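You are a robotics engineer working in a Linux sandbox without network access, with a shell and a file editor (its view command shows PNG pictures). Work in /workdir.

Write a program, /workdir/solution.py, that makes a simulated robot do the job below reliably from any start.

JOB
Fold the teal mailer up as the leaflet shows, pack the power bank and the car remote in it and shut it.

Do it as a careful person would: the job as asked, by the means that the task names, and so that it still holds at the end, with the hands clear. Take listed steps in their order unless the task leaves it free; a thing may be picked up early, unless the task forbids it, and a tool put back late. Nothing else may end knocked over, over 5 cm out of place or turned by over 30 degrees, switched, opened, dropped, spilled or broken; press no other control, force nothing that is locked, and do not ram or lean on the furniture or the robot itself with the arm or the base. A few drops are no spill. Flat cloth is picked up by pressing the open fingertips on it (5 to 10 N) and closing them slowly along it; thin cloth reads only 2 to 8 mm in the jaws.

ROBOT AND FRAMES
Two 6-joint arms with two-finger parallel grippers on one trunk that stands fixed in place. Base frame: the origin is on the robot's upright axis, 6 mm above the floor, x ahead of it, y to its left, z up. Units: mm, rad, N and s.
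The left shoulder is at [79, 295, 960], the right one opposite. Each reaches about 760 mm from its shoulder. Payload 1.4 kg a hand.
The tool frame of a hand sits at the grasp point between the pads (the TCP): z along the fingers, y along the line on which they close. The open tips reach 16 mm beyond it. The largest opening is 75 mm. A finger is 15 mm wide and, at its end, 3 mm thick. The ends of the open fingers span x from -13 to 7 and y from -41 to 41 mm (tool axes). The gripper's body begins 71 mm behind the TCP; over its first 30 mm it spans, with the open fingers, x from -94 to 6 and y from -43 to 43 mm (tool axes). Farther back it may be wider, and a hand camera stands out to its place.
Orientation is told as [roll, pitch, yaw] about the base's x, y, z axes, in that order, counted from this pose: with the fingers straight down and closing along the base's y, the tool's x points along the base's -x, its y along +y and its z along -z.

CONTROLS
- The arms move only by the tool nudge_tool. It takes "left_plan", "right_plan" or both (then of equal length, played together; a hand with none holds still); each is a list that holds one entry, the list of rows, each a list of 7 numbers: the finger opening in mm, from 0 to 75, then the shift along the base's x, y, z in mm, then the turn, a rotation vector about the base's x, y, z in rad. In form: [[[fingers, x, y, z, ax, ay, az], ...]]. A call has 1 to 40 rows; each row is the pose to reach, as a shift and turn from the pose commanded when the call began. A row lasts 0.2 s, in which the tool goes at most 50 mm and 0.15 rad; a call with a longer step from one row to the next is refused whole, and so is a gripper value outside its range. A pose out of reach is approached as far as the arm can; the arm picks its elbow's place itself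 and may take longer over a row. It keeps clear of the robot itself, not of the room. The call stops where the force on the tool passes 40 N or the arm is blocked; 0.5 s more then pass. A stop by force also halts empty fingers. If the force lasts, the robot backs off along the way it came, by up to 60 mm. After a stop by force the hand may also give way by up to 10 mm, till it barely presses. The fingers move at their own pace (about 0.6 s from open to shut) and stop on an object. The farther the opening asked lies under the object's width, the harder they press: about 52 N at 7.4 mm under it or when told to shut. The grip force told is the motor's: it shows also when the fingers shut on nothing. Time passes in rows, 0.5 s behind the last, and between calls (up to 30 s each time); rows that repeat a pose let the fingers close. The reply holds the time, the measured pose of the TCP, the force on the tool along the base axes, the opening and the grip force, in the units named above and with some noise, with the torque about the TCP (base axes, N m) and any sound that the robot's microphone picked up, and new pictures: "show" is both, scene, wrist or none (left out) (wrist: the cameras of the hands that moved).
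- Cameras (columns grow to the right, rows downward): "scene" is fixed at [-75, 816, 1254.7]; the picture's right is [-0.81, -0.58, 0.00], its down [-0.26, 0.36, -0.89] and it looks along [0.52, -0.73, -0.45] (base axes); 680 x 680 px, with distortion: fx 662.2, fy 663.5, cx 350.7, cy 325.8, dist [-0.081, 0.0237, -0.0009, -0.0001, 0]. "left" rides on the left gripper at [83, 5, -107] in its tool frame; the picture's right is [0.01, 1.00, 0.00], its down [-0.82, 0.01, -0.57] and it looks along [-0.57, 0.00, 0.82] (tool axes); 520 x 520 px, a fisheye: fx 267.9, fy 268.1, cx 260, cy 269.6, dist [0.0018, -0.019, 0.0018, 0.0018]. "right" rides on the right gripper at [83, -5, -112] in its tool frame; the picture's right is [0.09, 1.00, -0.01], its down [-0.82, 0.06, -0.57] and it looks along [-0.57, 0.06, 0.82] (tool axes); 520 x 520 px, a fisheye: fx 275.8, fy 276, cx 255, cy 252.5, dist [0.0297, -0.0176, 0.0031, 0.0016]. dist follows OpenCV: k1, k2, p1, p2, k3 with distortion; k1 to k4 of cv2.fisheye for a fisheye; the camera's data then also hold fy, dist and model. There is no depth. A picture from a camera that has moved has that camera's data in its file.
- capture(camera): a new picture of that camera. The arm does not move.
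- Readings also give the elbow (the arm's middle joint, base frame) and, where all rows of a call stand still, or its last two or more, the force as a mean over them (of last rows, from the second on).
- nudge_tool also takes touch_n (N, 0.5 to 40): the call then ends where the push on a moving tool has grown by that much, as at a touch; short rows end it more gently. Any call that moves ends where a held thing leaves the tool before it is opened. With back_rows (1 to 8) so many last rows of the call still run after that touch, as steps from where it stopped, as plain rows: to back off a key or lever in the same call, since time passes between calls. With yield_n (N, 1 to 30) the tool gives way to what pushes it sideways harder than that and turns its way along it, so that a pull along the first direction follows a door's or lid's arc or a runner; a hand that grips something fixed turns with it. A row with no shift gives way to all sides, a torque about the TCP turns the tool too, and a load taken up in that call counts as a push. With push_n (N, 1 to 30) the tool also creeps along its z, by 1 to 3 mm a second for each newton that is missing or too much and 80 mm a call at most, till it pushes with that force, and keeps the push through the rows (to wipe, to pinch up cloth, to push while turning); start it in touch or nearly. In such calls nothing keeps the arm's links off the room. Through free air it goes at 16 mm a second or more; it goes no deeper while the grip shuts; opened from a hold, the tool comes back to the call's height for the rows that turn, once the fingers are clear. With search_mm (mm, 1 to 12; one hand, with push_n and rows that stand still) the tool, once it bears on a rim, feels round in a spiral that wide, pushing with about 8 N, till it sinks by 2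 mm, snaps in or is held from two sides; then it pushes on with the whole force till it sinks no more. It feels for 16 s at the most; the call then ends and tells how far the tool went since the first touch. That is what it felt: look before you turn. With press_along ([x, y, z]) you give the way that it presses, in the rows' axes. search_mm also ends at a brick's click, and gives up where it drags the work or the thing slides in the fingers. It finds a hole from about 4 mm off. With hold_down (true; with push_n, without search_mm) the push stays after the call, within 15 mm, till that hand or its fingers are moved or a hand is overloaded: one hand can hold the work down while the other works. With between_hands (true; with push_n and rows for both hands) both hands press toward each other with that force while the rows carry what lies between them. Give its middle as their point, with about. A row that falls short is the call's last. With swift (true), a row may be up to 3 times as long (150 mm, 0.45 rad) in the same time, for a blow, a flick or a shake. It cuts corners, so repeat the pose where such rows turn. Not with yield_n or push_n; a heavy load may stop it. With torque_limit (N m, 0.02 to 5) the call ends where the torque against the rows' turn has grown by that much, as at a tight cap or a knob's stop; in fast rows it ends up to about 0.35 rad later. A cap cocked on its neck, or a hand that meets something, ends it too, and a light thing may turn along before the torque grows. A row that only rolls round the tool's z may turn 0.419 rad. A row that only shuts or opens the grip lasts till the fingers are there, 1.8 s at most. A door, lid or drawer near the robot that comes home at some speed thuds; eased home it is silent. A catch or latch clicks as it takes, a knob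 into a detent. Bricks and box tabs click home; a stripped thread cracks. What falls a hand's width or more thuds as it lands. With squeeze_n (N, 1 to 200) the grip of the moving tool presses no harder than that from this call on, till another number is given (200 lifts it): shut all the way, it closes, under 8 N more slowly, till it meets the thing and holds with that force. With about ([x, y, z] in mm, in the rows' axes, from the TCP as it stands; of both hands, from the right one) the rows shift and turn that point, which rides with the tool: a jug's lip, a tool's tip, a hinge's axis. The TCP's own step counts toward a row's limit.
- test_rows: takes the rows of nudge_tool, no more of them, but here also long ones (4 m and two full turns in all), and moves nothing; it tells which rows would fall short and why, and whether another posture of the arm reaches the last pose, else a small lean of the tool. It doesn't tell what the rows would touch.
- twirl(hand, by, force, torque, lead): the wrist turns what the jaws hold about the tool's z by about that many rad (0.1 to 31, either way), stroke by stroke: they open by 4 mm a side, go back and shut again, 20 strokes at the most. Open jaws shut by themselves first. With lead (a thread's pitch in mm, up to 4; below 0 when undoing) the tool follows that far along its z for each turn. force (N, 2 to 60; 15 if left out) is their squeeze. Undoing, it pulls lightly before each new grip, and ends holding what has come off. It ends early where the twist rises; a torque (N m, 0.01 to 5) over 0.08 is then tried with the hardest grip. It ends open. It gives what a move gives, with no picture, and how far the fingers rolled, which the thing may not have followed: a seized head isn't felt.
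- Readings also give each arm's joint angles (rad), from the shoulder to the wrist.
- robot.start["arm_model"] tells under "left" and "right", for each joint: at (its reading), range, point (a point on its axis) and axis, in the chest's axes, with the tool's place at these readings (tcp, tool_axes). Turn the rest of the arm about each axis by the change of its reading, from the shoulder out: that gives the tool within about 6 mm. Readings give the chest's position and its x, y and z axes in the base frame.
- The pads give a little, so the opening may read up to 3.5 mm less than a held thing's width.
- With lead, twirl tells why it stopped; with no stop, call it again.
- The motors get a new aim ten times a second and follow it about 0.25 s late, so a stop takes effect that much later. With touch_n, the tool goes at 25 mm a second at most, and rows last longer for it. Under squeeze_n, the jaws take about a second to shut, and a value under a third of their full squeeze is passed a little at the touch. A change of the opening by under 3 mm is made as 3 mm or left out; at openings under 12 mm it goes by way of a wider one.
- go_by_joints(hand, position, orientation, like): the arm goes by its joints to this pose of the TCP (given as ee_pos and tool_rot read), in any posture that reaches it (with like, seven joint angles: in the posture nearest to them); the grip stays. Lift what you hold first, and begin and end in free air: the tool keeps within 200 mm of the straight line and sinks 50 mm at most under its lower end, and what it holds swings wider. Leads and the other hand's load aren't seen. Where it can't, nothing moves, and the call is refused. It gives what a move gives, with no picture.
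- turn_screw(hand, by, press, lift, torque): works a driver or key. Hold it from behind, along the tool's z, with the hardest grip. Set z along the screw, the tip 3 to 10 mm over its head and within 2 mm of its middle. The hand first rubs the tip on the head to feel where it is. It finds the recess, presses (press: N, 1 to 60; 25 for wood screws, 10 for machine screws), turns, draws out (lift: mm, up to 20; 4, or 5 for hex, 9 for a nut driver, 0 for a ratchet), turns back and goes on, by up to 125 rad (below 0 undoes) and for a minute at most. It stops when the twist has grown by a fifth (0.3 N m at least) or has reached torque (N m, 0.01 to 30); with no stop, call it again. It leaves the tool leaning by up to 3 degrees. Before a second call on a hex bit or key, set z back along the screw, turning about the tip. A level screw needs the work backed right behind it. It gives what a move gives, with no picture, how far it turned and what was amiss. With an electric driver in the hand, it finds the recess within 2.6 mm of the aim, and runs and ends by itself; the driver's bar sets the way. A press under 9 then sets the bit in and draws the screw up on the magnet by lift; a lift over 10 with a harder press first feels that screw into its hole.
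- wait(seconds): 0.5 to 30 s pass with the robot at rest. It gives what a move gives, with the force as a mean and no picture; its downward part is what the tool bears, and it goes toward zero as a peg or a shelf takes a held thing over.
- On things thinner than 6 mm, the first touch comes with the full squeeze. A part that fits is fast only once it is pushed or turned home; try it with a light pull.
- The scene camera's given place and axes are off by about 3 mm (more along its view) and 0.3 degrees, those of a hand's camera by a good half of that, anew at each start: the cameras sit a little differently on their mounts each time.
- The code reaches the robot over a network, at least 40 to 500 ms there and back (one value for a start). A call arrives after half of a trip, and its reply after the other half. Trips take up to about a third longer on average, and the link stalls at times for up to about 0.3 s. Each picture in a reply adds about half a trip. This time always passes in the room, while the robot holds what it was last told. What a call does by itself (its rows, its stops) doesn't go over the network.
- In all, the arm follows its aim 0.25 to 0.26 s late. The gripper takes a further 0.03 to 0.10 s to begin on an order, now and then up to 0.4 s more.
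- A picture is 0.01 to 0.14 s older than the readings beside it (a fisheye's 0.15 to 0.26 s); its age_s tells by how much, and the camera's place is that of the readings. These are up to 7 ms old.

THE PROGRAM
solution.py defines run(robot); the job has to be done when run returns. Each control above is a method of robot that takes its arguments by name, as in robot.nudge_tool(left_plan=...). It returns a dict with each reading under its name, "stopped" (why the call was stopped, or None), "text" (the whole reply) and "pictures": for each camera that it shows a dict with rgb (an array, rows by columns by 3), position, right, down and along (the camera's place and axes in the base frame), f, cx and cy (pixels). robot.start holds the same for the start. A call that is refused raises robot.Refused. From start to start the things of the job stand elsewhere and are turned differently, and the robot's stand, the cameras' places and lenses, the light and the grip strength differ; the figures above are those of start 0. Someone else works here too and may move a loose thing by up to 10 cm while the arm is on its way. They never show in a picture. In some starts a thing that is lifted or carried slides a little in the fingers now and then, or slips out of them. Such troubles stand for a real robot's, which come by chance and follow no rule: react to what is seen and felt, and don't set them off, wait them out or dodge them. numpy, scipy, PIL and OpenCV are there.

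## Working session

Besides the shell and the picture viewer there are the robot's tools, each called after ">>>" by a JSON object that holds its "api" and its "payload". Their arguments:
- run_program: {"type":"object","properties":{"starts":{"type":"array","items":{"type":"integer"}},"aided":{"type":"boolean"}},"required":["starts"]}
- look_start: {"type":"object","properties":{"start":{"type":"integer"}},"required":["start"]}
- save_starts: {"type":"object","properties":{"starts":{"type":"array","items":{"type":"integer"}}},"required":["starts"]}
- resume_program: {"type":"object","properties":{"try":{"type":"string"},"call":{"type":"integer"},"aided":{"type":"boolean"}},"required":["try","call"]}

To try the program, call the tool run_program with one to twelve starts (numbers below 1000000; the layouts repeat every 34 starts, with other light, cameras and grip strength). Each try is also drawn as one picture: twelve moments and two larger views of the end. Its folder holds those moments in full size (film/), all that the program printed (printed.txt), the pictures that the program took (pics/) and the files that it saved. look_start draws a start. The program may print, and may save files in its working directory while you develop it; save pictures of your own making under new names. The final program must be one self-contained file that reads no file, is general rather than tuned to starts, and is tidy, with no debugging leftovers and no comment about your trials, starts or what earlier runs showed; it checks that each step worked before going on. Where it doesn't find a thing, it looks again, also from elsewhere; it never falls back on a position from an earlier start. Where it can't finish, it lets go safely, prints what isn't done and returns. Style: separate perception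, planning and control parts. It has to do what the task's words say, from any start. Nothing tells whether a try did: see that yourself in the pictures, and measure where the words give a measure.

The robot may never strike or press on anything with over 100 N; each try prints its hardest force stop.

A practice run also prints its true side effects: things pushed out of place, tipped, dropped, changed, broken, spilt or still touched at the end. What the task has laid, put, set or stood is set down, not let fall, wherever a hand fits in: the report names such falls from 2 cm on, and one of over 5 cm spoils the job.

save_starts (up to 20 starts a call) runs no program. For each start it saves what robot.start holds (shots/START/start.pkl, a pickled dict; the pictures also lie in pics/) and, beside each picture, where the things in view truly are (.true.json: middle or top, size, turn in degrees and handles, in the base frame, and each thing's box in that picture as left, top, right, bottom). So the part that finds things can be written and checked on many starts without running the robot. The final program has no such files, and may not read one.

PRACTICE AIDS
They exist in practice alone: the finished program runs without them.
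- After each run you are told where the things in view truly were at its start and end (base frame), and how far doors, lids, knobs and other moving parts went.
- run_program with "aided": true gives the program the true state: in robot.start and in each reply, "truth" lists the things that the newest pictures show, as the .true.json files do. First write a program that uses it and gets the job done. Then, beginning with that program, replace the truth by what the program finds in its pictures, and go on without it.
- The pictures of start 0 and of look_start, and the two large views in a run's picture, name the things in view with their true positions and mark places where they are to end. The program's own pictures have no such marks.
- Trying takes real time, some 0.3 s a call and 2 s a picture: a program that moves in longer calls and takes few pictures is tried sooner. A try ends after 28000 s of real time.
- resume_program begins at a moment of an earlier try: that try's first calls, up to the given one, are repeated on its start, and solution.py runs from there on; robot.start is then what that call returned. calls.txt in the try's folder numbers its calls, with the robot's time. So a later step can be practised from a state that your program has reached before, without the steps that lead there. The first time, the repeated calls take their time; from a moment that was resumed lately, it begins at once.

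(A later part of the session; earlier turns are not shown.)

View /workdir/dev/sheet_in.png

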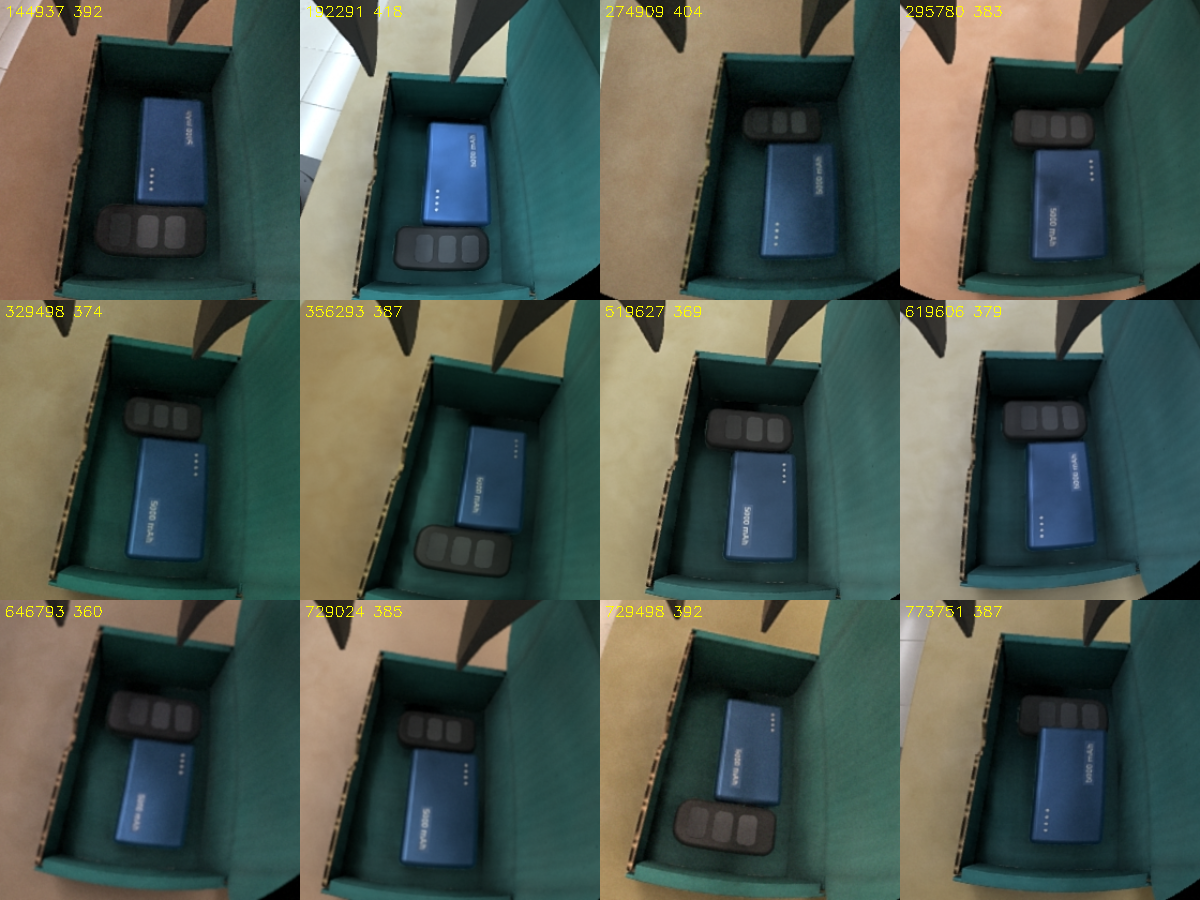

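View /workdir/dev/sheet_shut.png

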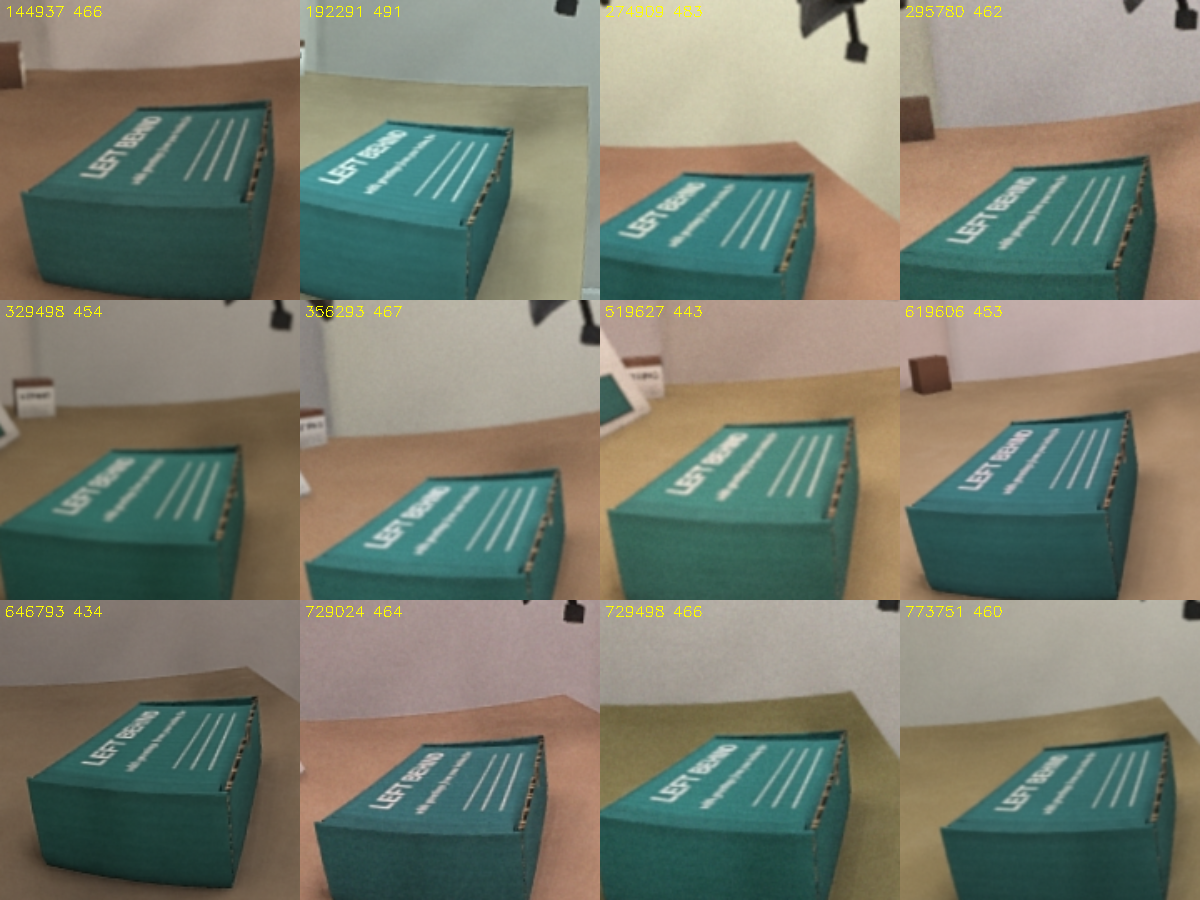

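```bash
cd /workdir && for d in runs/114_start356293 runs/112_start104450; do echo == $d; ls $d; wc -l $d/calls.txt; grep -niE -B3 -A2 "limit|force on" $d/calls.txt | cut -c1-260 | head -30; done; head -3 runs/114_start356293/calls.txt | cut -c1-200
```

```text
== runs/114_start356293
calls.txt
film
film.png
pics
printed.txt
solution.py
421 runs/114_start356293/calls.txt
== runs/112_start104450
calls.txt
film
film.png
pics
printed.txt
solution.py
414 runs/112_start104450/calls.txt
1 3.2 s nudge_tool
2 5.7 s nudge_tool
3 5.8 s capture
```

```bash
cd /workdir && tail -110 solution.py
```

```text
        rig.move(LEFT, hold)
        for attempt in attempts(lambda: self.angle('tuck') > 60, 3, 'the tuck flap does not stay folded'):
            self.eyes.expect({'tuck': (0, 70, 110)})
            self.fold_against(self.frame(), hold, tuck_ways(self.frame(), 5.5 + attempt), 2)
        self.fold_wing(1, hold, 60, 150, 1)
        fork = partial(fork_way, self.frame(-1))
        rig.move(RIGHT, fork(-120, 35), fork(-90, 35))
        rig.move(RIGHT, fork(-45, 35), fork(-45, 20), speed=12)
        rig.move(RIGHT, fork(-45, 8, 0), dwell=5)
        self.check_card(RIGHT)
        rig.move(LEFT, *[lid_grip_way(frame)] * 2, lid_grip_way(frame, opening=30), dwell=2)
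        rig.move(LEFT, lid_grip_way(frame, 110))
        self.eyes.expect({'right wing': (171, 172, 173)})
        self.fold_wing(-1, fork(-45, 8, 0), 84, 168, 30)
        self.eyes.expect({'right wing': (30, 102, 120)})
        rig.move(RIGHT, fork(-45, 35), dwell=2)
        rig.move(RIGHT, fork(-90, 35), fork(-150, 35))
        self.examine_box()

    def spread_wings(self):
        """Ease each wing out until it stands square, so that it will pass between the side wall and the contents."""
        for side in (1, -1):
            hand = self.frame(side).right
            for attempt in attempts(lambda: self.angle(hand + ' wing') < 93, 3, 'the %s wing stands too far in' % hand):
                spread = partial(spread_way, self.frame(side))
                self.eyes.expect({hand + ' wing': (75, 93, 115)})
                self.rig.move(hand, spread(140, -30), spread(48, -20), spread(48, 10))
                self.rig.move(hand, spread(71 + 1.5 * attempt, 10), speed=6, dwell=1)
                self.rig.move(hand, spread(55, 10), spread(55, -20), spread(140, -40))
                self.examine_box()

    def check_shut(self):
        views = self.examine({self.frame(side).right: [lid_watch_way(self.frame(side))] for side in (1, -1)})
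        if min(teal_above(view, self.eyes.mailer.place) for view in views) > 0.15:
            raise Trouble('the lid does not stay shut')

    def catch_tuck(self):
        """Take the lid and its tuck flap between the left hand's fingers; the lid tips forward as the flap is pressed."""
        frame, lid = self.frame(), max(0, self.angle('lid'))
        wedge = partial(wedge_way, frame)
        self.eyes.expect({'lid': (-10, lid + 5, 90), 'tuck': (40, 130, 145)})
        self.rig.move(LEFT, wedge(lid, 65, 0, 50, -170, 25, 0), wedge(lid, 65, 0, 50, 0, 20, 0), wedge(lid - 1, 68, 0, 50, lag=0))
        self.rig.move(LEFT, *[wedge(lid + more, *row) for more, *row in (
            (6, 77, 2.5, 50), (10, 88, 4, 48), (9, 105, 6, 42), (7, 124, 8))], speed=6, dwell=1)
        self.examine({RIGHT: [box_watch_way(frame)]})
        self.eyes.expect({'lid': (-10, 90, 93), 'tuck': (-40, 88, 110)})
        if self.angle('tuck') < 100:
            raise Dropped('the tuck flap slipped away')

    def shut(self):
        """Bring the lid down with the tuck flap held in, then press it home."""
        rig, wide_open = self.rig, self.angle('lid') < 68
        if wide_open:
            self.catch_tuck()
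        frame = self.frame()
        self.eyes.expect({'lid': (-10, 90, 93), 'tuck': (-40, 88, 110)})
        rig.move(RIGHT, aside_way(frame))
        if wide_open:
            rig.move(LEFT, *[wedge_way(frame, lid, 124) for lid in np.linspace(min(68, self.angle('lid') + 10), 68, 5)], speed=6)
            rig.move(LEFT, shut_way(frame, 70, 3, 35, 45), shut_way(frame, 74, 3), speed=8)
        else:
            rig.move(LEFT, shut_way(frame, 20), shut_way(frame, 60))
        rig.move(LEFT, *[shut_way(frame, *row) for row in ((80, 6), (88, 7), (90, 12), (90, 22))], speed=4, dwell=5)
        rig.move(LEFT, *[shut_way(frame, lid) for lid in (90, 85, 75, 60)], speed=6)
        rig.move(LEFT, shut_way(frame, 30), box_watch_way(self.frame(-1)))
        self.check_shut()

    # ------------------------------------------------------------ the whole

    def steps(self):
        return [
            ('find the mailer', self.survey),
            ('clear the table around it', self.clear_space),
            ('slide it into reach', self.lay_crosswise),
            ('fold up the front and the back wall', self.raise_walls),
            ('turn the box', self.turn_to_face),
            ('fold the ears in', lambda: self.holding(self.side, self.fold_ears)),
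            ('fold the first side wall', lambda: self.holding(-self.side, self.raise_side, self.roll_side)),
            ('fold the second side wall', lambda: self.holding(self.side, self.raise_side, self.roll_side)),
            ('pack the car remote and the power bank', self.pack),
            ('fold the flaps of the lid', self.fold_flaps),
            ('set its wings square', self.spread_wings),
            ('shut the lid', self.shut)]

    def persist(self, step):
        """Do a step; where it goes wrong, let go, look at how things stand and begin it again."""
        for tries_left in (2, 1, 0):
            try:
                if tries_left < 2 and self.facing is not None:
                    self.examine({hand: [overview_way(self.rig, hand, self.eyes.mailer.place)] for hand in HANDS})
                return step()
            except Trouble as trouble:
                if not tries_left:
                    raise
                print('Trying again, as', trouble)
                self.retreat()


def run(robot):
    job = Job(robot)
    steps = job.steps()
    try:
        while steps:
            job.persist(steps[0][1])
            steps.pop(0)
        print('The mailer is folded, packed and shut.')
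    except Exception as trouble:
        print('Stopped, as %s. Not done: %s.' % (trouble, '; '.join(name for name, _ in steps)))
    finally:
        job.retreat()
```

```bash
cd /workdir && for d in runs/112_start104450 runs/113_start224314 runs/114_start356293; do cmp solution.py $d/solution.py && echo "same as $d"; done; python3 -m py_compile solution.py && echo compiles
```

```text
same as runs/112_start104450
same as runs/113_start224314
same as runs/114_start356293
compiles
```

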